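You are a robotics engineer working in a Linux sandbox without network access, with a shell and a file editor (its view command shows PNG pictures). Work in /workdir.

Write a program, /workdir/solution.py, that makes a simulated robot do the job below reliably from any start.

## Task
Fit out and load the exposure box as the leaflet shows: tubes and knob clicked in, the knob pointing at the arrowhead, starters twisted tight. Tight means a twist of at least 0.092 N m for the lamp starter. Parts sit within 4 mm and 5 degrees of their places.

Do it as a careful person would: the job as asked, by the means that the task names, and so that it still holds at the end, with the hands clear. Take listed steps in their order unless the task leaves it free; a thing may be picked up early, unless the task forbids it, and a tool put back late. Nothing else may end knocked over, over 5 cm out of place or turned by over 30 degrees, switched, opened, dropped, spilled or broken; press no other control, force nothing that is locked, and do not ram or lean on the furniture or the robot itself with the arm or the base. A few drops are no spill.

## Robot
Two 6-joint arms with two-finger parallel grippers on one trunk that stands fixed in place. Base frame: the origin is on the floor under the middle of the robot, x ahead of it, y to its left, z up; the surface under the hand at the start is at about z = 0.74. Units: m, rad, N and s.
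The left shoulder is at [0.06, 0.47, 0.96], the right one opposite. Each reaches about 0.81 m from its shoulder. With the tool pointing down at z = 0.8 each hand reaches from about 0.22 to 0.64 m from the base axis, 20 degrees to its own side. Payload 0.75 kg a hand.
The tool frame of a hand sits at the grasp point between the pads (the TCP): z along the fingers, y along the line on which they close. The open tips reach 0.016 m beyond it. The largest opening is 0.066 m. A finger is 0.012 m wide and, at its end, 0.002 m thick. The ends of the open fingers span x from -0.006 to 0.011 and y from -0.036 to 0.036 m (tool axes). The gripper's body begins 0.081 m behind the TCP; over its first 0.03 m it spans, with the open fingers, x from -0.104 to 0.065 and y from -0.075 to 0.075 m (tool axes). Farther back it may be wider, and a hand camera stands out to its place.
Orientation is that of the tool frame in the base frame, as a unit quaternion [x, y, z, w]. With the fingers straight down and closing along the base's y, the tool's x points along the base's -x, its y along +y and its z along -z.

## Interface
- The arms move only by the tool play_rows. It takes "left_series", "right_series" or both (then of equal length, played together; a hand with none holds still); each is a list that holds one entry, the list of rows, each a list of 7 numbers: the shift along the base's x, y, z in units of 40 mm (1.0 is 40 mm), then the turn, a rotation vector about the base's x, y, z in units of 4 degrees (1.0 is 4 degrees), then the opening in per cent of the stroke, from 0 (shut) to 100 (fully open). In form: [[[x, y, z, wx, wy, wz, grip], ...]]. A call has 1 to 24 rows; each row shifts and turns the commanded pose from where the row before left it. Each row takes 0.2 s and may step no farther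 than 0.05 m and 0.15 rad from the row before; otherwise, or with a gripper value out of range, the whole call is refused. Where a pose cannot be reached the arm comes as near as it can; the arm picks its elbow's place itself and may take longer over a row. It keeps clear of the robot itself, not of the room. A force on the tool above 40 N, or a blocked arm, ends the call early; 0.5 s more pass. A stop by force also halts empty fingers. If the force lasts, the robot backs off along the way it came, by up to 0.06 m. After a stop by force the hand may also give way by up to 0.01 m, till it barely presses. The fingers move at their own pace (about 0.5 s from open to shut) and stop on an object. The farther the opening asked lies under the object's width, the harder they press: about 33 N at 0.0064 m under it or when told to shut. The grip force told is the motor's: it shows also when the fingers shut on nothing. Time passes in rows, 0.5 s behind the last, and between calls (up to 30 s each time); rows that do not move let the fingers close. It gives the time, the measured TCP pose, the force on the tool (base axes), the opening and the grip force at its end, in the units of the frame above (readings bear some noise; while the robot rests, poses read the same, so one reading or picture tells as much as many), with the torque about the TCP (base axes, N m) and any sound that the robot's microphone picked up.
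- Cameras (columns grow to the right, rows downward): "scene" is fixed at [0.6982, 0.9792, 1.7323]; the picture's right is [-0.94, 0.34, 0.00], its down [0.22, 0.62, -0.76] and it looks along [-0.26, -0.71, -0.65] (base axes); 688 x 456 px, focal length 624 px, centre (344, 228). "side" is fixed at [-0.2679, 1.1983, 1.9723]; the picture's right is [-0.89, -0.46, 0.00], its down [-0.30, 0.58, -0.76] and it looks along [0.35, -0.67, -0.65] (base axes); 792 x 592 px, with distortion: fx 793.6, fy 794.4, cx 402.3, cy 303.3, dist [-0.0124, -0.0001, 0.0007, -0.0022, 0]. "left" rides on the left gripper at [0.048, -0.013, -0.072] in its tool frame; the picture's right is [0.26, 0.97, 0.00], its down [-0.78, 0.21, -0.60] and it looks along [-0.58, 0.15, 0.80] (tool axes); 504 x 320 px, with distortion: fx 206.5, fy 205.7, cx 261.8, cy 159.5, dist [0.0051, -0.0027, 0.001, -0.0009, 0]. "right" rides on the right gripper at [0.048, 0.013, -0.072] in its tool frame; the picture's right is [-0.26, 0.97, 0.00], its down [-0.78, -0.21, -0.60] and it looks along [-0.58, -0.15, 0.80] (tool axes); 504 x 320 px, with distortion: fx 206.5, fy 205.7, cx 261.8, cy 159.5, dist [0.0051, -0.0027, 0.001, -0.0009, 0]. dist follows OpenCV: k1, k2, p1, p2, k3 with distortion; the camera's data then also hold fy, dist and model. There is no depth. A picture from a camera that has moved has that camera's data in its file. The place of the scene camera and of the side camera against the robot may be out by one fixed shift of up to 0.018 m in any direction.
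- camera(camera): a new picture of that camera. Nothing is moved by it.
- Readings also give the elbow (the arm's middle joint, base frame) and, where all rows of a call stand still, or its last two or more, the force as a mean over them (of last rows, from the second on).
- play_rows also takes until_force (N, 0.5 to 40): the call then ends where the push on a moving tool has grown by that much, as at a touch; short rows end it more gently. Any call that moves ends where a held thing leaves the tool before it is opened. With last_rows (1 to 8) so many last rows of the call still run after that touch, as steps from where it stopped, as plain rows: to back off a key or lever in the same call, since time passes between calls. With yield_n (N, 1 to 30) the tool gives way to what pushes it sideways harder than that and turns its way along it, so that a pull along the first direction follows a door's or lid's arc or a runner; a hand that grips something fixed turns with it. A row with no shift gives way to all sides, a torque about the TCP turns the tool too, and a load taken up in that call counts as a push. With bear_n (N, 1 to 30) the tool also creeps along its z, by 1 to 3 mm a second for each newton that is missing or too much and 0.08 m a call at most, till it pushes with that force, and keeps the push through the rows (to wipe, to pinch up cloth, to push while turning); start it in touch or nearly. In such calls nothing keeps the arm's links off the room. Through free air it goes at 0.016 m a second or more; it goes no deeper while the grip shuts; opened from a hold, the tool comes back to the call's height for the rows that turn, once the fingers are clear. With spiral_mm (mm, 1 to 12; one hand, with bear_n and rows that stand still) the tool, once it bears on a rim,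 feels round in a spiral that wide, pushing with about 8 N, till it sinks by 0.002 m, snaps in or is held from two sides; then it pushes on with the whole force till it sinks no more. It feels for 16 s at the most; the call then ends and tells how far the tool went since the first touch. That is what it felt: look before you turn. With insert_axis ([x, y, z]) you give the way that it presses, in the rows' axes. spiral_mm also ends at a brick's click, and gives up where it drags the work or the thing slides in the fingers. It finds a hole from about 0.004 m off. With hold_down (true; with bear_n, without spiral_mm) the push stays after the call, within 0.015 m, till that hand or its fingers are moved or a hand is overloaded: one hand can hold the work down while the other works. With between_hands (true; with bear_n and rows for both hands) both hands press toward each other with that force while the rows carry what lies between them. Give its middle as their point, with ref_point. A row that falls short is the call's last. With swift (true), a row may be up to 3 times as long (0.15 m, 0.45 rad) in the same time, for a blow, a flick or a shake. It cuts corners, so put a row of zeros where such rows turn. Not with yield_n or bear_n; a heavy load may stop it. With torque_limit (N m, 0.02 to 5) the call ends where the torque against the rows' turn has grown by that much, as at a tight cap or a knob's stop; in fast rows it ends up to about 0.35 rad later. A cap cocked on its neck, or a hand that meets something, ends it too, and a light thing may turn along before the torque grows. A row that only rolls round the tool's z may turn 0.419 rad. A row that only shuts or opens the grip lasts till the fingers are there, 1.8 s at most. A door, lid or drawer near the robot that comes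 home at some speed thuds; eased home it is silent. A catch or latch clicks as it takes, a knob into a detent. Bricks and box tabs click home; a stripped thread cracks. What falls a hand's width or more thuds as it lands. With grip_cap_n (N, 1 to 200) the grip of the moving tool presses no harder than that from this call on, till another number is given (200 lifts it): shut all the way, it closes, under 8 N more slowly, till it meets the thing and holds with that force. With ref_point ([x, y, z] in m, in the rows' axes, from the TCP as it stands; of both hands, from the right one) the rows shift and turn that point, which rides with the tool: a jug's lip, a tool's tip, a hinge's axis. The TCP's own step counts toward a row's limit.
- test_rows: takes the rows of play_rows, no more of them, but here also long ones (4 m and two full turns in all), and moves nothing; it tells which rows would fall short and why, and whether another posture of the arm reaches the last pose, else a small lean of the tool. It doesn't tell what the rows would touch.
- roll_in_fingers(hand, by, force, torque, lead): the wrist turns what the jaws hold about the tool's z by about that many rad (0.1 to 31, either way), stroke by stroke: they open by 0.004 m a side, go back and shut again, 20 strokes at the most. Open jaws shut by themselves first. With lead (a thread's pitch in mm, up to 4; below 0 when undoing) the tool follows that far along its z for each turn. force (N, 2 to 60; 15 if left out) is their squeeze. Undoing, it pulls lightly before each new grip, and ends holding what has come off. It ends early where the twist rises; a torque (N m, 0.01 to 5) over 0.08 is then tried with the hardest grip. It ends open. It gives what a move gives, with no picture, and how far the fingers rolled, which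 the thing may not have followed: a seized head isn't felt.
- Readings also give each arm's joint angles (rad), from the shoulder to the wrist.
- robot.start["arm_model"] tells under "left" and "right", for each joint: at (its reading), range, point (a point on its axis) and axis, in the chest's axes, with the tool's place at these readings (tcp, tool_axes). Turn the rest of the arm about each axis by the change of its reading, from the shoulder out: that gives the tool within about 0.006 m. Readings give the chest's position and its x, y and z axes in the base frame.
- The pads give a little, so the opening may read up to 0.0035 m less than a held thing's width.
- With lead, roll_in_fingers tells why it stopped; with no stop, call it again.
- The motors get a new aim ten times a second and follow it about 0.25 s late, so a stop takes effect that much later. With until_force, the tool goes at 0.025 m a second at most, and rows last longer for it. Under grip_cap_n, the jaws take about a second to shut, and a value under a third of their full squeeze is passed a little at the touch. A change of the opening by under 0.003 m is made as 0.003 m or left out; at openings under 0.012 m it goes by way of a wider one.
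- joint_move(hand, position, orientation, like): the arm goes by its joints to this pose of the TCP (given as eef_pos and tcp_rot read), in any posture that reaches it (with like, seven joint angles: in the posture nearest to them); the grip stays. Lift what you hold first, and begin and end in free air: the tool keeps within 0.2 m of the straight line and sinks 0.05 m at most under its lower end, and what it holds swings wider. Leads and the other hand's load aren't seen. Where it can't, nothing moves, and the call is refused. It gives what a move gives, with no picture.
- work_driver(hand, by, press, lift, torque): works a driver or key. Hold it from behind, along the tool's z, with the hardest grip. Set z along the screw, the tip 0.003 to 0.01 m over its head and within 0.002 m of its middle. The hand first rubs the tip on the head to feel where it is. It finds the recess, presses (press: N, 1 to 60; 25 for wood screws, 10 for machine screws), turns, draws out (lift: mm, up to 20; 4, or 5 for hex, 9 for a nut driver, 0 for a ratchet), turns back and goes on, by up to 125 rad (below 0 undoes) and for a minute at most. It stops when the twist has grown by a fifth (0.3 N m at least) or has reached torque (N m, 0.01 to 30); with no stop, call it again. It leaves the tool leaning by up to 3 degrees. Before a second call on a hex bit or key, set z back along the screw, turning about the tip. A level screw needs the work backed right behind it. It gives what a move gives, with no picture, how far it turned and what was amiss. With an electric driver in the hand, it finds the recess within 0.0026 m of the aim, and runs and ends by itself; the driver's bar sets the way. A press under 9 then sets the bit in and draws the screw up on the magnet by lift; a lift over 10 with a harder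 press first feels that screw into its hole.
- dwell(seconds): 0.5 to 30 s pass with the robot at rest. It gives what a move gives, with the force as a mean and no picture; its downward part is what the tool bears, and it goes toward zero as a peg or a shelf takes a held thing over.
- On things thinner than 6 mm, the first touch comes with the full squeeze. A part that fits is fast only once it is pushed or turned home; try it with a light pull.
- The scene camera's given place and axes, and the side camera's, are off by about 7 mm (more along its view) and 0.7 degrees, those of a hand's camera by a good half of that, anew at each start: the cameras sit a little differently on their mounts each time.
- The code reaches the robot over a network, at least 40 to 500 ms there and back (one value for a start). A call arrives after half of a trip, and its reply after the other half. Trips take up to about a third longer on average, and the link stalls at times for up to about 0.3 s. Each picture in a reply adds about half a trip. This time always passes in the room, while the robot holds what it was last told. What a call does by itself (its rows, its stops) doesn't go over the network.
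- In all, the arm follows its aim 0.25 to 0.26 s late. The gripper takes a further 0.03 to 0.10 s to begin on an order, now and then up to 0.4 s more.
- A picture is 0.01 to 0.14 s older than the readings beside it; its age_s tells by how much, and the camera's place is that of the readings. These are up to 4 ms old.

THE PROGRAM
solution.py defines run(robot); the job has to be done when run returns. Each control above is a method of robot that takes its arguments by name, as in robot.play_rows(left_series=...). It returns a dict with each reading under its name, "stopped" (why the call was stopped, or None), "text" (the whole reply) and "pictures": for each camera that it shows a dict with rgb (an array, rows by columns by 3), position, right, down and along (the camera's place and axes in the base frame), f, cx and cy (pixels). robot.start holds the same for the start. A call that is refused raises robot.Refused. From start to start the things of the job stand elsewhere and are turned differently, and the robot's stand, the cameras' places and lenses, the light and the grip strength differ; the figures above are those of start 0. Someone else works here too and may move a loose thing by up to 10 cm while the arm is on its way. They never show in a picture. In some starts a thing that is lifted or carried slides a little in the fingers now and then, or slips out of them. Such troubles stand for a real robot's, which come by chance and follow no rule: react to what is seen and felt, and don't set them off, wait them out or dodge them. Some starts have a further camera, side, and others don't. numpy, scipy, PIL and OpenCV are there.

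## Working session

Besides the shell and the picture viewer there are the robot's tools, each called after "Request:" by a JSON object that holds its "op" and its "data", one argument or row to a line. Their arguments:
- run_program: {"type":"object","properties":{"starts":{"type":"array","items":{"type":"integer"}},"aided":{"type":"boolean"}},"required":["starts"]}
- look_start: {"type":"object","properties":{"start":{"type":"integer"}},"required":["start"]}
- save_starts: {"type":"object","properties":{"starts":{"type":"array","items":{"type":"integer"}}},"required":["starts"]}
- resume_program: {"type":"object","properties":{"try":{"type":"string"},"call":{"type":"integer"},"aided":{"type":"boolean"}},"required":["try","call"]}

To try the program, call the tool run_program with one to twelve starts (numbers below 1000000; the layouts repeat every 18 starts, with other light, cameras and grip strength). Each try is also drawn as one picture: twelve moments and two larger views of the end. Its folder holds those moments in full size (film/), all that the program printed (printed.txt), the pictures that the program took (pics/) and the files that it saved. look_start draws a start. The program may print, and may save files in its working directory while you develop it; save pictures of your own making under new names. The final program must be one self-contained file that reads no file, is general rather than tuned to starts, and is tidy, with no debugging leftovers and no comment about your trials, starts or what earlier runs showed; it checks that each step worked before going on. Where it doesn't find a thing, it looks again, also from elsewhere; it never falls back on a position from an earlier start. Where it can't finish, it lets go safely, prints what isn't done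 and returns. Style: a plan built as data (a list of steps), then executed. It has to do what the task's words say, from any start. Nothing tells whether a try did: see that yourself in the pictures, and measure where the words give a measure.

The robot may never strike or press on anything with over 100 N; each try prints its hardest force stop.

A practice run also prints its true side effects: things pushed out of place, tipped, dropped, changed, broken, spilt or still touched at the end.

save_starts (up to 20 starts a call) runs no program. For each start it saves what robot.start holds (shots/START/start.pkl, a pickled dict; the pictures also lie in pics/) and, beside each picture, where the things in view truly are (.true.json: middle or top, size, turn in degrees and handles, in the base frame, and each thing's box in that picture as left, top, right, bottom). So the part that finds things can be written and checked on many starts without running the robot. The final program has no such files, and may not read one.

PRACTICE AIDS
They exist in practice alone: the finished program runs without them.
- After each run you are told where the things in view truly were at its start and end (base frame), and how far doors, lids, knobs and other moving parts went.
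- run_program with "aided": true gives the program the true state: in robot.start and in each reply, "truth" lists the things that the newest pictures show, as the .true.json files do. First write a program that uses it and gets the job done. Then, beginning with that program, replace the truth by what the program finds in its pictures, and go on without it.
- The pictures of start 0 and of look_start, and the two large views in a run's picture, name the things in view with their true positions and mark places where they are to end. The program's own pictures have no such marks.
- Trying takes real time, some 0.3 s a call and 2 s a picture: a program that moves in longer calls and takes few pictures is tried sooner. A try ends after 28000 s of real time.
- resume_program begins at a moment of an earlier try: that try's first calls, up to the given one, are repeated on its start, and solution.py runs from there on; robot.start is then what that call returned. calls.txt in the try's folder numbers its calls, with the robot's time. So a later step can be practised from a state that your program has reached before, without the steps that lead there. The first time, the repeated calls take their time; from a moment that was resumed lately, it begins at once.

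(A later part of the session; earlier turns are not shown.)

```bash
cd /workdir && ls && wc -l src/*
```

```text
build.sh
dev
pics
runs
shots
solution.py
src
start0
tmp
  132 src/10_geometry.py
  165 src/20_shapes.py
  281 src/30_vision.py
  151 src/40_arm.py
  217 src/50_room.py
   93 src/60_motion.py
  168 src/65_survey.py
  135 src/70_planning.py
  148 src/80_handling.py
  176 src/85_fitting.py
   17 src/88_plan.py
   27 src/90_main.py
 1710 total
```

```bash
cd /workdir && cat src/10_* src/20_*
```

```text
"""Fits out and loads the exposure box.

Lengths are in mm and angles in rad. Poses are 4x4 matrices in the room frame, which has the axes of the
robot's base and its origin at the height of the table top.
"""
import re
from dataclasses import dataclass
from functools import lru_cache
from itertools import product

import cv2
import numpy as np
from scipy.optimize import least_squares
from scipy.spatial.transform import Rotation

# ---------------------------------------------------------------------------------------------------------------
# Geometry and kinematics
# ---------------------------------------------------------------------------------------------------------------

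DEG = np.pi / 180
X, Y, Z = range(3)
UP = np.array([0.0, 0.0, 1.0])
TABLE_HEIGHT = 740.0

UPPER_ARM, FOREARM, WRIST_TO_TCP, ELBOW_SET = 305.94, 300.0, 199.7, np.arctan2(60, 300)
JOINT_LOW = np.array([-2.9, -1.7, 0.40, -2.9, 0.2, -2.95])
JOINT_HIGH = np.array([2.9, 1.2, 2.95, 2.9, 2.1, 2.95])


def shift(x=0.0, y=0.0, z=0.0):
    """Translation; like turn, it gives a stack of poses for array arguments."""
    offset = np.stack(np.broadcast_arrays(x, y, z), -1)
    pose = np.tile(np.eye(4), offset.shape[:-1] + (1, 1))
    pose[..., :3, 3] = offset
    return pose


def turn(axis, angle):
    angle = np.asarray(angle, float)
    i, j = (axis + 1) % 3, (axis + 2) % 3
    pose = np.tile(np.eye(4), angle.shape + (1, 1))
    pose[..., i, i] = pose[..., j, j] = np.cos(angle)
    pose[..., j, i], pose[..., i, j] = np.sin(angle), -np.sin(angle)
    return pose


def inverse(pose):
    return np.linalg.inv(pose)


def place(pose):
    return pose[..., :3, 3]


def transform(pose, points):
    return np.asarray(points, float) @ np.swapaxes(pose[..., :3, :3], -1, -2) + place(pose)[..., None, :]


def from_vector(vector):
    """Pose from a shift and a rotation vector."""
    pose = shift(*vector[:3])
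    pose[:3, :3] = Rotation.from_rotvec(vector[3:]).as_matrix()
    return pose


def to_vector(pose):
    return np.concatenate([place(pose), Rotation.from_matrix(pose[..., :3, :3]).as_rotvec()], -1)


def difference(goal, pose):
    """Shift and rotation vector, in the room's axes, that take pose to goal."""
    vector = to_vector(goal @ inverse(pose))
    vector[..., :3] = place(goal) - place(pose)
    return vector


def displaced(pose, vector):
    """The reverse of difference."""
    return shift(*place(pose)) @ from_vector(vector) @ shift(*-place(pose)) @ pose


def norm(vector):
    return np.linalg.norm(vector, axis=-1)


def unit(vector):
    return vector / np.maximum(norm(vector), 1e-9)[..., None]


def angle_between(a, b):
    return np.arccos(np.clip((unit(a) * unit(b)).sum(-1), -1, 1))


def circle(count):
    return np.arange(count) * 2 * np.pi / count


def combine(first, second):
    """Every product of a pose of the first stack with one of the second."""
    return (first.reshape(-1, 1, 4, 4) @ second.reshape(1, -1, 4, 4)).reshape(-1, 4, 4)


def forward(joints):
    """Pose of the tool in the shoulder's frame."""
    q = np.moveaxis(joints, -1, 0)
    return (turn(Z, q[0]) @ turn(Y, q[1] + ELBOW_SET) @ shift(z=UPPER_ARM) @ turn(Y, q[2] - ELBOW_SET)
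            @ shift(z=FOREARM) @ turn(Z, q[3]) @ turn(Y, q[4]) @ turn(Z, q[5]) @ shift(z=WRIST_TO_TCP))


def backward(pose):
    """Joints for a tool pose in the shoulder's frame; beyond reach they come out with the elbow straight."""
    wrist = place(pose) - WRIST_TO_TCP * pose[..., :3, Z]
    span = np.minimum(norm(wrist), UPPER_ARM + FOREARM)
    yaw = np.arctan2(wrist[..., Y], wrist[..., X])
    pitch = np.arctan2(norm(wrist[..., :2]), wrist[..., Z])
    skew = UPPER_ARM ** 2 - FOREARM ** 2
    upper = pitch - np.arccos(np.clip((span ** 2 + skew) / (2 * UPPER_ARM * span), -1, 1)) - ELBOW_SET
    fore = pitch + np.arccos(np.clip((span ** 2 - skew) / (2 * FOREARM * span), -1, 1))
    rest = turn(Y, -fore) @ turn(Z, -yaw) @ pose
    return np.stack([yaw, upper, fore - upper, np.arctan2(rest[..., Y, Z], rest[..., X, Z]),
                     np.arccos(np.clip(rest[..., Z, Z], -1, 1)), np.arctan2(rest[..., Z, Y], -rest[..., Z, X])], -1)


def joint_margin(joints):
    return np.minimum(joints - JOINT_LOW, JOINT_HIGH - joints).min(-1)


def jacobian(joints):
    return difference(forward(joints + 1e-6 * np.eye(6)), forward(joints)).T / 1e-6


DOWN = turn(Y, np.pi)
# ---------------------------------------------------------------------------------------------------------------
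# Models of the things
# ---------------------------------------------------------------------------------------------------------------


class Shape:
    """Coloured blocks (xs, ys, zs, colour) and rods along z (x, y, radius, zs, colour)."""

    def __init__(self, blocks=(), rods=(), step=3.0):
        spans = np.sort(np.array([block[:3] for block in blocks], float).reshape(-1, 3, 2))
        self.low, self.high = spans[..., 0], spans[..., 1]
        self.rods = np.array([(x, y, r, *zs) for x, y, r, zs, _ in rods], float).reshape(-1, 5)
        self.colours = np.array([solid[-1] for solid in (*blocks, *rods)] + ['none'])
        self.step = step
        points, tangents = [], []
        for span, axis, i, j in product(spans, range(3), (0, 1), (0, 1)):
            run = self.spread(*span[axis])
            edge = np.tile(np.roll([0, span[(axis + 1) % 3, i], span[(axis + 2) % 3, j]], axis), (len(run), 1))
            edge[:, axis] = run
            points.append(edge)
            tangents.append(np.tile(np.eye(3)[axis], (len(run), 1)))
        for x, y, radius, bottom, top in self.rods:
            angles = circle(int(9 * radius / step) + 4)
            for z in (bottom, top) if top - bottom > 1 else (top,):
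                points.append(np.c_[x + radius * np.cos(angles), y + radius * np.sin(angles), z + 0 * angles])
                tangents.append(np.c_[-np.sin(angles), np.cos(angles), 0 * angles])
        self.points, self.tangents = np.vstack(points), np.vstack(tangents)
        self.corners = np.array(list(product(*zip(self.points.min(0), self.points.max(0)))))
        self.middle = self.corners.mean(0)
        self.radius = norm(self.points - self.middle).max()

    def spread(self, low, high):
        count = int((high - low) / self.step + 0.5)
        return low + (np.arange(count) + 0.5) * (high - low) / max(count, 1)

    def edges(self, eye):
        """Points and tangents along all edges, with the rods' outlines as seen from the eye."""
        points, tangents = [self.points], [self.tangents]
        for (x, y, radius, bottom, top), side in product(self.rods, (-1, 1)):
            away = eye[:2] - (x, y)
            angle = np.arctan2(away[Y], away[X]) + side * np.arccos(radius / max(radius, norm(away)))
            run = np.outer(self.spread(bottom, top), UP)
            points.append(run + (x + radius * np.cos(angle), y + radius * np.sin(angle), 0))
            tangents.append(0 * run + UP)
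        return np.vstack(points), np.vstack(tangents)

    def cast(self, eye, rays):
        """Depth, colour and face of the first surface on each ray."""
        rays = np.where(np.abs(rays) < 1e-9, 1e-9, rays)
        a, b = (self.low - eye) / rays[:, None], (self.high - eye) / rays[:, None]
        entries = np.minimum(a, b)
        enter, leave, faces = [entries.max(2)], [np.maximum(a, b).min(2)], [entries.argmax(2)]
        away, square = eye[:2] - self.rods[:, :2], (rays[:, :2] ** 2).sum(1)[:, None]
        closest = -(rays[:, :2] @ away.T) / square
        chord = np.sqrt(np.maximum(closest ** 2 - ((away ** 2).sum(1) - self.rods[:, 2] ** 2) / square, 0))
        a, b = (self.rods[:, 3] - eye[Z]) / rays[:, 2:], (self.rods[:, 4] - eye[Z]) / rays[:, 2:]
        enter = np.hstack(enter + [np.maximum(closest - chord, np.minimum(a, b))])
        leave = np.hstack(leave + [np.minimum(closest + chord, np.maximum(a, b))])
        faces = np.hstack(faces + [np.where(np.minimum(a, b) > closest - chord, Z, 3)])
        depths = np.where((enter < leave) & (enter > 0), enter, 1e6)
        rows, first = np.arange(len(rays)), depths.argmin(1)
        missed = depths[rows, first] == 1e6
        return depths[rows, first], self.colours[np.where(missed, -1, first)], np.where(missed, -1, faces[rows, first])

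    def distance(self, points):
        """Signed distance of the points from the surface."""
        points = points[:, None]
        blocks = np.maximum(self.low - points, points - self.high)
        rods = np.stack([norm(points[..., :2] - self.rods[:, :2]) - self.rods[:, 2],
                         np.maximum(self.rods[:, 3] - points[..., Z], points[..., Z] - self.rods[:, 4])], -1)
        return np.hstack([norm(np.maximum(out, 0)) + np.minimum(out.max(2), 0) for out in (blocks, rods)]).min(1)


def mirrored(xs, ys, zs, colour, axis, about=0.0):
    spans = [xs, ys, zs]
    spans[axis] = [2 * about - value for value in spans[axis]]
    return [(xs, ys, zs, colour), (*spans, colour)]


def frame_bars(half_x, half_y, bar, zs, colour):
    return (mirrored((half_x - bar, half_x), (-half_y, half_y), zs, colour, X)
            + mirrored((bar - half_x, half_x - bar), (half_y - bar, half_y), zs, colour, Y))


WELL_Y, FLOOR_Z, PANEL_Z, LEDGE_Z, RIM_Z = 49.0, 8.8, 34.5, 46.0, 51.4
CLIP_XS, SOCKET_XS, SOCKET_Y, SHAFT = (-42.0, 0.0, 42.0), (-35.0, 10.0, 55.0), -93.0, (-58.0, -134.0)
PANE_Z, PIN_Y = 5.0, 42.0


def box_shape():
    """The origin is under the middle of the box; the panel is at its -y end and the arrowhead points along x."""
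    half = [((-68, 68), (143, 159), (0, LEDGE_Z), 'teal'), ((-84, 84), (154, 159), (LEDGE_Z, RIM_Z), 'teal')]
    half += mirrored((79, 84), (89, 154), (LEDGE_Z, RIM_Z), 'teal', X)
    for x in CLIP_XS:
        half += [((x - 11.3, x + 11.3), (117.8, 126.4), (FLOOR_Z, 30.7), 'white'),
                 ((x - 9, x + 9), (107, 117), (FLOOR_Z, 13), 'white')]
        half += mirrored((x + 8.5, x + 10.3), (107, 117), (FLOOR_Z, 22.4), 'white', X, x)
    blocks = [((-84, 84), (-159, -61), (0, PANEL_Z), 'teal'), ((-68, 68), (-45, 143), (0, FLOOR_Z), 'steel')]
    blocks += mirrored((68, 84), (-61, 159), (0, LEDGE_Z), 'teal', X)
    blocks += [block for solid in half for block in mirrored(*solid, Y, WELL_Y)]
    rods = [(*SHAFT, 3, (PANEL_Z, PANEL_Z + 10), 'steel')]
    for x in SOCKET_XS:
        rods += [(x, SOCKET_Y, 14.5, (PANEL_Z, PANEL_Z + 0.5), 'white'),
                 (x, SOCKET_Y, 10.8, (PANEL_Z, PANEL_Z + 0.51), 'teal')]
    return Shape(blocks, rods, step=4.0)


SHAPES = {
    'box': box_shape(),
    'leaflet': Shape([((-1, 0), (-210, 210), (0, 328), 'paper')], step=12.0),
    'stand': Shape([((-300, 170), (-750, 750), (0, 78), 'dark')],
                   [(60, y, 75, (80, 260), 'dark') for y in (-470, 470)], step=50.0),
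    'tube': Shape(rods=[(0, 0, 7.9, (-68, -58), 'steel'), (0, 0, 7.9, (-58, 58), 'lilac'),
                        (0, 0, 7.9, (58, 68), 'steel')], step=2.0),
    'starter': Shape(rods=[(0, 0, 10.5, (-17.5, 6), 'plastic'), (0, 0, 10.5, (6, 12), 'green'),
                           (0, 0, 10.5, (12, 17.5), 'plastic')], step=1.5),
    'knob': Shape([((0.5, 14), (-1.6, 1.6), (16, 16.8), 'plastic')],
                  [(0, 0, 15, (0, 15), 'black'), (0, 0, 14, (15, 16), 'black')], step=1.5),
    'glass': Shape(frame_bars(78, 104, 10, (0, 17.9), 'mirror') + frame_bars(78, 104, 10, (17.9, 18), 'metal')
                   + [((-68, 68), (-94, 94), (0, PANE_Z), 'pane')], [(12, 0, 11, (PANE_Z, PANE_Z + 0.1), 'dark')]),
    'screen': Shape(frame_bars(63.5, 89.5, 18, (0, 28), 'wood') + [((-45.5, 45.5), (-71.5, 71.5), (0, 3), 'pink')]),
    'pad': Shape([((-43, 43), (-69, 69), (0, 11), 'dark'), ((-43, 43), (-69, 69), (11, 21), 'ply'),
                  ((-24.5, 24.5), (-7, 7), (21, 50), 'brown')],
                 [(0, y, 3.5, (21, 50), 'steel') for y in (-PIN_Y, PIN_Y)]),
    'weight': Shape(rods=[(0, 0, 22, (0, 20), 'red'), (0, 0, 4.5, (19.6, 20.01), 'hole')], step=2.0),
}


@dataclass(eq=False)
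class Thing:
    kind: str
    pose: np.ndarray
    fitted: bool = False
    doubt: float = np.inf

    @property
    def shape(self):
        return SHAPES[self.kind]

    @property
    def middle(self):
        return transform(self.pose, [self.shape.middle])[0]


# Outline of the +y finger in the tool frame, with y counted from its pad.
FINGER_TIP = np.array([[8.3, 0.4, 17.2], [-1.5, 0.0, 15.4]])
FINGER_WAIST = np.array([[15.6, 17.6, -20.0], [-14.3, 3.5, -20.0]])
FINGER_ROOT = np.array([[20.0, 27.0, -45.0], [20.0, 6.0, -50.0], [-26.0, 6.5, -55.0], [-26.0, 27.0, -55.0]])
KNUCKLE = np.array([[26 + 7.5 * np.cos(a), y, -55 + 7.5 * np.sin(a)] for a in circle(12) for y in (6, 24)]
                   + [[x, y, -64] for x in (-30, 28) for y in (6, 24)])


def on_finger(points, gap, side):
    return (points + (0, gap / 2, 0)) * (1, side, 1)


def hand_spheres(gap):
    """Centres and radii of spheres that stand for the hand, in the tool frame."""
    finger = np.array([(x, y, z) for z in (16, 10, 3, -5, -14, -24, -36, -50)
                       for x in np.linspace(0.36 * z - 7.5, 11.7 - 0.2 * z, 3) for y in (0, 9.2 - 0.43 * z)])
    fingers = [(*point, 0) for side in (-1, 1) for point in on_finger(finger, gap, side)]
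    body = [(x, y, -96, 20) for x in np.linspace(-89, 50, 7) for y in np.linspace(-60, 60, 6)]
    camera_and_rails = [(x, side * y, z, r) for x, y, z, r in ((55, 13, -78, 27), (0, 62, -72, 15)) for side in (-1, 1)]
    spheres = np.array(fingers + body + camera_and_rails + [(0, 0, -145, 50), (0, 0, -200, 50)], float)
    return spheres[:, :3], spheres[:, 3]
```

```bash
cd /workdir && cat src/30_*
```

```text
# ---------------------------------------------------------------------------------------------------------------
# Vision
# ---------------------------------------------------------------------------------------------------------------

# Mean and spread of log(red / green), log(blue / green) and log(green).
HUES = {
    'teal': ((-0.37, 0.08, 4.35), (0.13, 0.07, 0.65)),
    'table': ((0.17, -0.22, 4.75), (0.055, 0.06, 0.5)),
    'white': ((0.01, -0.055, 5.25), (0.06, 0.055, 0.35)),
    'grey': ((-0.02, -0.06, 4.65), (0.08, 0.07, 0.3)),
    'olive': ((0.01, -0.165, 4.65), (0.035, 0.035, 0.3)),
    'dark': ((0.0, -0.05, 3.7), (0.1, 0.09, 0.4)),
    'wood': ((0.2, -0.43, 4.9), (0.07, 0.1, 0.6)),
    'brown': ((0.43, -0.42, 4.5), (0.09, 0.14, 0.6)),
    'red': ((1.0, -0.16, 4.2), (0.24, 0.09, 0.7)),
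    'pink': ((0.66, 0.31, 4.5), (0.19, 0.11, 0.7)),
    'lilac': ((0.04, 0.19, 5.1), (0.06, 0.07, 0.6)),
    'green': ((-0.6, -0.38, 4.7), (0.27, 0.16, 0.7)),
}
FINGER_HUE = (0.005, -0.08, 3.5)
BLENDS = {
    'metal': {'white': 1, 'grey': 1},
    'steel': {'metal': 1, 'olive': 1},
    'paper': {'steel': 1},
    'plastic': {'steel': 1},
    'pane': {'olive': 1, 'grey': 0.4, 'lilac': 0.5},
    'mirror': {'table': 0.5, 'metal': 0.5, 'dark': 0.5, 'brown': 0.5, 'wood': 0.5, 'olive': 0.3},
    'black': {'dark': 1, 'grey': 1, 'olive': 0.5},
    'hole': {'red': 1, 'dark': 1, 'steel': 1},
    'ply': {'wood': 1, 'table': 0.5},
}


def sample(image, pixels):
    grid = np.asarray(pixels, np.float32)
    if grid.ndim == 2:
        return sample(image, grid[:, None])[:, 0]
    return cv2.remap(image, grid[..., 0], grid[..., 1], cv2.INTER_LINEAR, borderMode=cv2.BORDER_CONSTANT)


class View:
    """An undistorted picture, the pose of its camera and a mask of what the hand leaves free."""

    def __init__(self, picture, pose, cast=np.zeros(3)):
        self.pose, self.cast, self.joints = pose, cast, None
        self.focal = np.array([picture['f'], picture.get('fy', picture['f'])])
        self.centre = np.array([picture['cx'], picture['cy']])
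        self.size = np.array(picture['rgb'].shape[1::-1])
        matrix = np.array([[self.focal[0], 0, self.centre[0]], [0, self.focal[1], self.centre[1]], [0, 0, 1]])
        maps = cv2.initUndistortRectifyMap(matrix, np.array(picture.get('dist', np.zeros(5)), float), None, matrix,
                                           tuple(self.size), cv2.CV_32FC1)
        self.rgb = cv2.remap(picture['rgb'].astype(np.float32), *maps, cv2.INTER_CUBIC, None, cv2.BORDER_REPLICATE)
        self.smooth = cv2.GaussianBlur(self.rgb, (0, 0), 0.6) / 210
        self.free = np.zeros(self.rgb.shape[:2], np.float32)
        self.free[2:-2, 2:-2] = 1

    def features(self):
        red, green, blue = cv2.split(np.log(np.maximum(cv2.GaussianBlur(self.rgb, (0, 0), 0.8), 0) + 4))
        return red - green, blue - green, green

    def own_cast(self):
        """How far the hues are off in this picture: roughly by the grey fingers, then by the table if it shows."""
        features = np.stack(self.features(), -1)[::4, ::4]
        cast = np.median(features[(self.free[::4, ::4] < 0.5) & (features[..., 2] < 4.4)], 0) - FINGER_HUE
        for window in 0.09, 0.07, 0.07:
            offsets = features - HUES['table'][0]
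            table = (np.abs(offsets - cast) < (window, window, 0.6)).all(-1)
            if table.mean() > 0.1:
                cast = np.median(offsets[table], 0)
        return cast

    @lru_cache(maxsize=2)
    def hues(self):
        features = [feature - float(offset) for feature, offset in zip(self.features(), self.cast)]
        odds = {name: np.exp(-0.5 * sum(((f - m) / s) ** 2 for f, m, s in zip(features, *hue)))
                for name, hue in HUES.items()}
        total = sum(odds.values()) + 0.005
        return {name: value / total for name, value in odds.items()}

    @lru_cache(maxsize=30)
    def colour(self, name):
        """For each pixel, the chance that it has this colour."""
        if name in BLENDS:
            return sum(share * self.colour(part) for part, share in BLENDS[name].items())
        return self.hues()[name]

    def pixels(self, local):
        return local[..., :2] / np.maximum(local[..., 2:], 1.0) * self.focal + self.centre

    def project(self, points):
        return self.pixels(transform(inverse(self.pose), points))

    def rays(self, pixels):
        return np.c_[(pixels - self.centre) / self.focal, np.ones(len(pixels))]

    def on_level(self, pixels, height):
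        """Where the pixels' rays meet a level plane."""
        rays = self.rays(pixels) @ self.pose[:3, :3].T
        return place(self.pose) + rays * ((height - self.pose[Z, 3]) / np.minimum(rays[:, 2:], -1e-3))

    def cover(self, local, margin=3):
        """Masks the convex hull of points in the camera's frame."""
        hull = cv2.convexHull(np.clip(self.pixels(local), -4000, 4000).astype(np.int32))
        cv2.fillConvexPoly(self.free, hull, 0)
        cv2.polylines(self.free, [hull], True, 0, 2 * margin)

    def hidden(self, local, others):
        """Which of these points in the camera's frame lie behind one of the other things."""
        hidden = np.zeros(len(local), bool)
        for other in others:
            to_other = inverse(other.pose) @ self.pose
            middle, towards = transform(inverse(to_other), [other.shape.middle])[0], unit(local)
            near = np.flatnonzero(norm(np.cross(towards, middle)) < other.shape.radius)
            if len(near):
                depths = other.shape.cast(place(to_other), towards[near] @ to_other[:3, :3].T)[0]
                hidden[near] |= depths < norm(local[near]) - 2
        return hidden


def visible_edges(view, shape, pose, others):
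    """The shape's edge points that show in the picture, their normals there and the colours on both sides."""
    to_camera = inverse(view.pose) @ pose
    eye = place(inverse(to_camera))
    points, tangents = shape.edges(eye)
    local = transform(to_camera, points)
    keep = (local[:, Z] > 15) & (sample(view.free, view.pixels(local)) > 0.9)
    keep[keep] = ~view.hidden(local[keep], others)
    points, local, pixels = points[keep], local[keep], view.pixels(local[keep])
    normals = unit(view.pixels(local + 0.1 * tangents[keep] @ to_camera[:3, :3].T) - pixels) @ [[0, 1], [-1, 0]]
    (depth_a, colour_a, face_a), (depth_b, colour_b, face_b) = (
        shape.cast(eye, view.rays(pixels + side * normals) @ to_camera[:3, :3]) for side in (-0.15, 0.15))
    keep = ((np.abs(np.minimum(depth_a, depth_b) - local[:, Z]) < 2.5)
            & ((colour_a != colour_b) | (face_a != face_b) | (np.abs(depth_a - depth_b) > 3)))
    return points[keep], pixels[keep], normals[keep], colour_a[keep], colour_b[keep]


def nearest_edges(view, pixels, normals, before, after, reach):
    """Seeks along each normal for a step between the two colours; gives its pixel and a weight."""
    steps = np.arange(-reach - 2, reach + 2.1, 0.5)
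    lines = pixels[:, None] + steps[:, None] * normals[:, None]
    profile = sum(sample(view.smooth, lines + side * normals[:, None, ::-1] * (1, -1)) for side in (-1, 0, 1)) / 3
    slope, steps = norm(profile[:, 5:-3] - profile[:, 3:-5]), steps[4:-4]
    free = sample(view.free, lines)
    trust = free[:, :-8] * free[:, 8:]
    for name in {*before, *after} - {'none'}:
        chance = sample(view.colour(name), lines)
        ahead, behind = chance[:, :-8], chance[:, 8:]
        for own, other, here, there in (before, after, ahead, behind), (after, before, behind, ahead):
            trust[own == name] *= 0.1 + here[own == name]
            outline = (own == name) & (other == 'none')
            trust[outline] *= 1.1 - there[outline]
    peak = (slope >= np.roll(slope, 1, 1)) & (slope >= np.roll(slope, -1, 1))
    peak[:, [0, -1]] = False
    merit = peak * np.minimum(slope, 0.1) ** 0.7 * trust * np.exp(-(steps / reach) ** 2)
    rows, best = np.arange(len(pixels)), np.clip(merit.argmax(1), 1, len(steps) - 2)
    left, top, right = (slope[rows, best + k] for k in (-1, 0, 1))
    offset = steps[best] + np.clip(0.25 * (left - right) / np.minimum(left - 2 * top + right, -1e-6), -0.5, 0.5)
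    weight = np.minimum(top / 0.04, 1) * np.minimum(trust[rows, best], 1) * peak[rows, best]
    return pixels + offset[:, None] * normals, weight * ((before != after) | (reach < 5))


def edge_slopes(view, points, normals, frame):
    """How many pixels each edge point moves along its normal as its thing shifts and turns in the frame."""
    local, to_frame = transform(inverse(view.pose), points), inverse(frame)
    pull = normals * view.focal / local[:, 2:]
    pull = np.c_[pull, -(pull * local[:, :2]).sum(1) / local[:, Z]] @ (to_frame @ view.pose)[:3, :3].T
    return np.c_[pull, np.cross(transform(to_frame, points), pull)]


def adjust(view, points, goals, normals, weights, pose, prior, reach):
    """Moves a pose so that its points fall on the edges. The prior is (pose, frame, spread in that frame)."""
    expected, frame, spread = prior
    to_frame, stiffness = inverse(frame), np.diag(1 / np.asarray(spread, float) ** 2)
    for stage in range(5):
        placed = transform(pose, points)
        misses, slopes = ((goals - view.project(placed)) * normals).sum(1), edge_slopes(view, placed, normals, frame)
        scale = max(0.6, reach / (3 + stage))
        weighted = slopes.T * weights / (1 + (misses / scale) ** 2) ** 2 / (2 * scale) ** 2
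        drift = to_vector(to_frame @ pose @ inverse(expected) @ frame)
        step = np.linalg.solve(weighted @ slopes + stiffness, weighted @ misses - stiffness @ drift)
        pose = frame @ from_vector(step) @ to_frame @ pose
    return pose, np.abs(misses)


def fit(view, shape, pose, spread, frame=None, others=(), reaches=(8, 5, 3, 2.5)):
    """Fits the shape's edges to the picture; gives the pose and how well each of its visible edge points was met."""
    prior = pose, shift(*transform(pose, [shape.middle])[0]) if frame is None else frame, spread
    for reach in reaches:
        points, pixels, normals, before, after = visible_edges(view, shape, pose, others)
        if len(points) < 15:
            return prior[0], np.zeros(1)
        goals, weights = nearest_edges(view, pixels, normals, before, after, reach)
        pose, misses = adjust(view, points, goals, normals, weights, pose, prior, reach)
    return pose, weights * (misses < 1)


def agreement(view, shape, pose, offsets=np.zeros((1, 3)), others=(), grid=24):
    """How well the picture has the shape's colours (-1 to 1, 0 where unseen), for each offset of the pose.

    Also gives the share of the shape that is in sight.
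    """
    to_camera = inverse(view.pose) @ pose
    local = transform(to_camera, shape.points[::3])
    outline = np.clip(view.pixels(local), -0.5 * view.size, 1.5 * view.size)
    low, high = outline.min(0), outline.max(0)
    border = 0.12 * (high - low) + 2
    pixels = np.stack(np.meshgrid(*np.linspace(low - border, high + border, grid).T), -1).reshape(-1, 2)
    rays = view.rays(pixels)
    depths, colours, _ = shape.cast(place(inverse(to_camera)), rays @ to_camera[:3, :3])
    hit = colours != 'none'
    if hit.sum() < 8:
        return np.zeros(len(offsets)), 0.0
    fringe = cv2.dilate(hit.reshape(grid, grid).astype(np.uint8), np.ones((3, 3))).ravel() > hit
    points = rays * np.where(hit, depths, np.median(depths[hit]))[:, None]
    used = hit | fringe
    points, colours = points[used], colours[used]
    moved = view.pixels(points + (offsets @ view.pose[:3, :3])[:, None])
    seen = sample(view.free, moved) * ~view.hidden(points, others)
    names, counts = np.unique(colours[colours != 'none'], return_counts=True)
    outside, total = colours == 'none', 0
    stray = np.zeros(seen[:, outside].shape)
    for name, count in zip(names, counts):
        chance = sample(view.colour(name), moved)
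        total = total + ((2 * chance - 1) * seen)[:, colours == name].mean(1) * count ** 0.5
        stray = np.maximum(stray, chance[:, outside] * (count > 0.25 * counts.max()))
    around = ((1 - 2 * stray) * seen[:, outside]).sum(1) / max(outside.sum(), 1)
    return 0.7 * total / (counts ** 0.5).sum() + 0.3 * around, seen[len(offsets) // 2, ~outside].mean()


def best_match(view, shape, poses, reach, count=7, others=()):
    """Slides each pose over its level within the reach; gives the best agreement and its pose."""
    offsets = np.array([(x, y, 0) for x, y in product(np.linspace(-reach, reach, count), repeat=2)])
    scores = np.array([agreement(view, shape, pose, offsets, others)[0] for pose in poses])
    which, where = np.unravel_index(scores.argmax(), scores.shape)
    return scores.max(), shift(*offsets[where]) @ poses[which]


def blobs(view, colour, height, areas, mask=1):
    """Middles of the patches of a colour whose area on that level lies in a range."""
    patches = cv2.morphologyEx((view.colour(colour) * view.free * mask > 0.5).astype(np.uint8), cv2.MORPH_CLOSE,
                               np.ones((3, 3)))
    count, labels, stats, _ = cv2.connectedComponentsWithStats(patches)
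    found = []
    for label in np.flatnonzero(stats[1:, cv2.CC_STAT_AREA] >= 8) + 1:
        pixels = np.argwhere(labels == label)[:, ::-1].astype(float)
        points = view.on_level(pixels, height)
        depths = (points - place(view.pose)) @ view.pose[:3, Z]
        area = depths ** 3 / view.focal.prod() / abs(view.pose[Z, 3] - height)
        if areas[0] < area.sum() < areas[1] and depths.min() < 700:
            found.append(area @ points / area.sum())
    return found


def fit_fingers(view, gap, prior):
    """Fits the fingers' edges; gives the tool's pose in the frame that the view's pose is in."""
    lines = [(FINGER_TIP[0], FINGER_WAIST[0], np.linspace(0.06, 0.8, 14), -1),
             (FINGER_TIP[1], FINGER_WAIST[1], np.linspace(0.08, 0.95, 14), 1),
             (FINGER_TIP[0], FINGER_TIP[1], np.linspace(0.3, 0.7, 3), 1)]
    points, ahead = (np.vstack([on_finger(start + np.outer(run + lead * sense * side, end - start), gap, side)
                                for side in (-1, 1) for start, end, run, sense in lines]) for lead in (0, 0.01))
    light = np.log(view.smooth.mean(2) + 0.1)

    def outline(pose):
        pixels = view.project(transform(pose, points))
        return pixels, unit(view.project(transform(pose, ahead)) - pixels) @ [[0, 1], [-1, 0]]

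    across, along = np.linspace(-15, 15, 25), np.linspace(-30, 30, 25)
    poses = combine(view.pose @ shift(*np.meshgrid(across, across, along)), inverse(view.pose) @ prior[0])
    pixels, normals = outline(poses)
    inside, outside = (sample(light, pixels + side * normals) for side in (-3, 3))
    pose = poses[(np.clip(outside - inside, -0.2, 0.4) * (inside < np.log(0.6))).mean(1).argmax()]
    for reach in (6, 4, 3, 2):
        pixels, normals = outline(pose)
        steps = np.arange(-reach - 1, reach + 1.1, 0.25)
        profile = sample(light, pixels[:, None] + steps[:, None] * normals[:, None])
        slope = (profile[:, 4:] - profile[:, :-4]) * (profile[:, :-4] < np.log(0.6))
        best = slope.argmax(1)
        weights = np.clip(slope.max(1) / 0.1, 0, 1) * (best > 0) * (best < slope.shape[1] - 1)
        goals = pixels + steps[2:-2][best, None] * normals
        pose, misses = adjust(view, points, goals, normals, 4 * weights, pose, prior, reach)
    return pose, (weights * (misses < 0.8)).mean()
```

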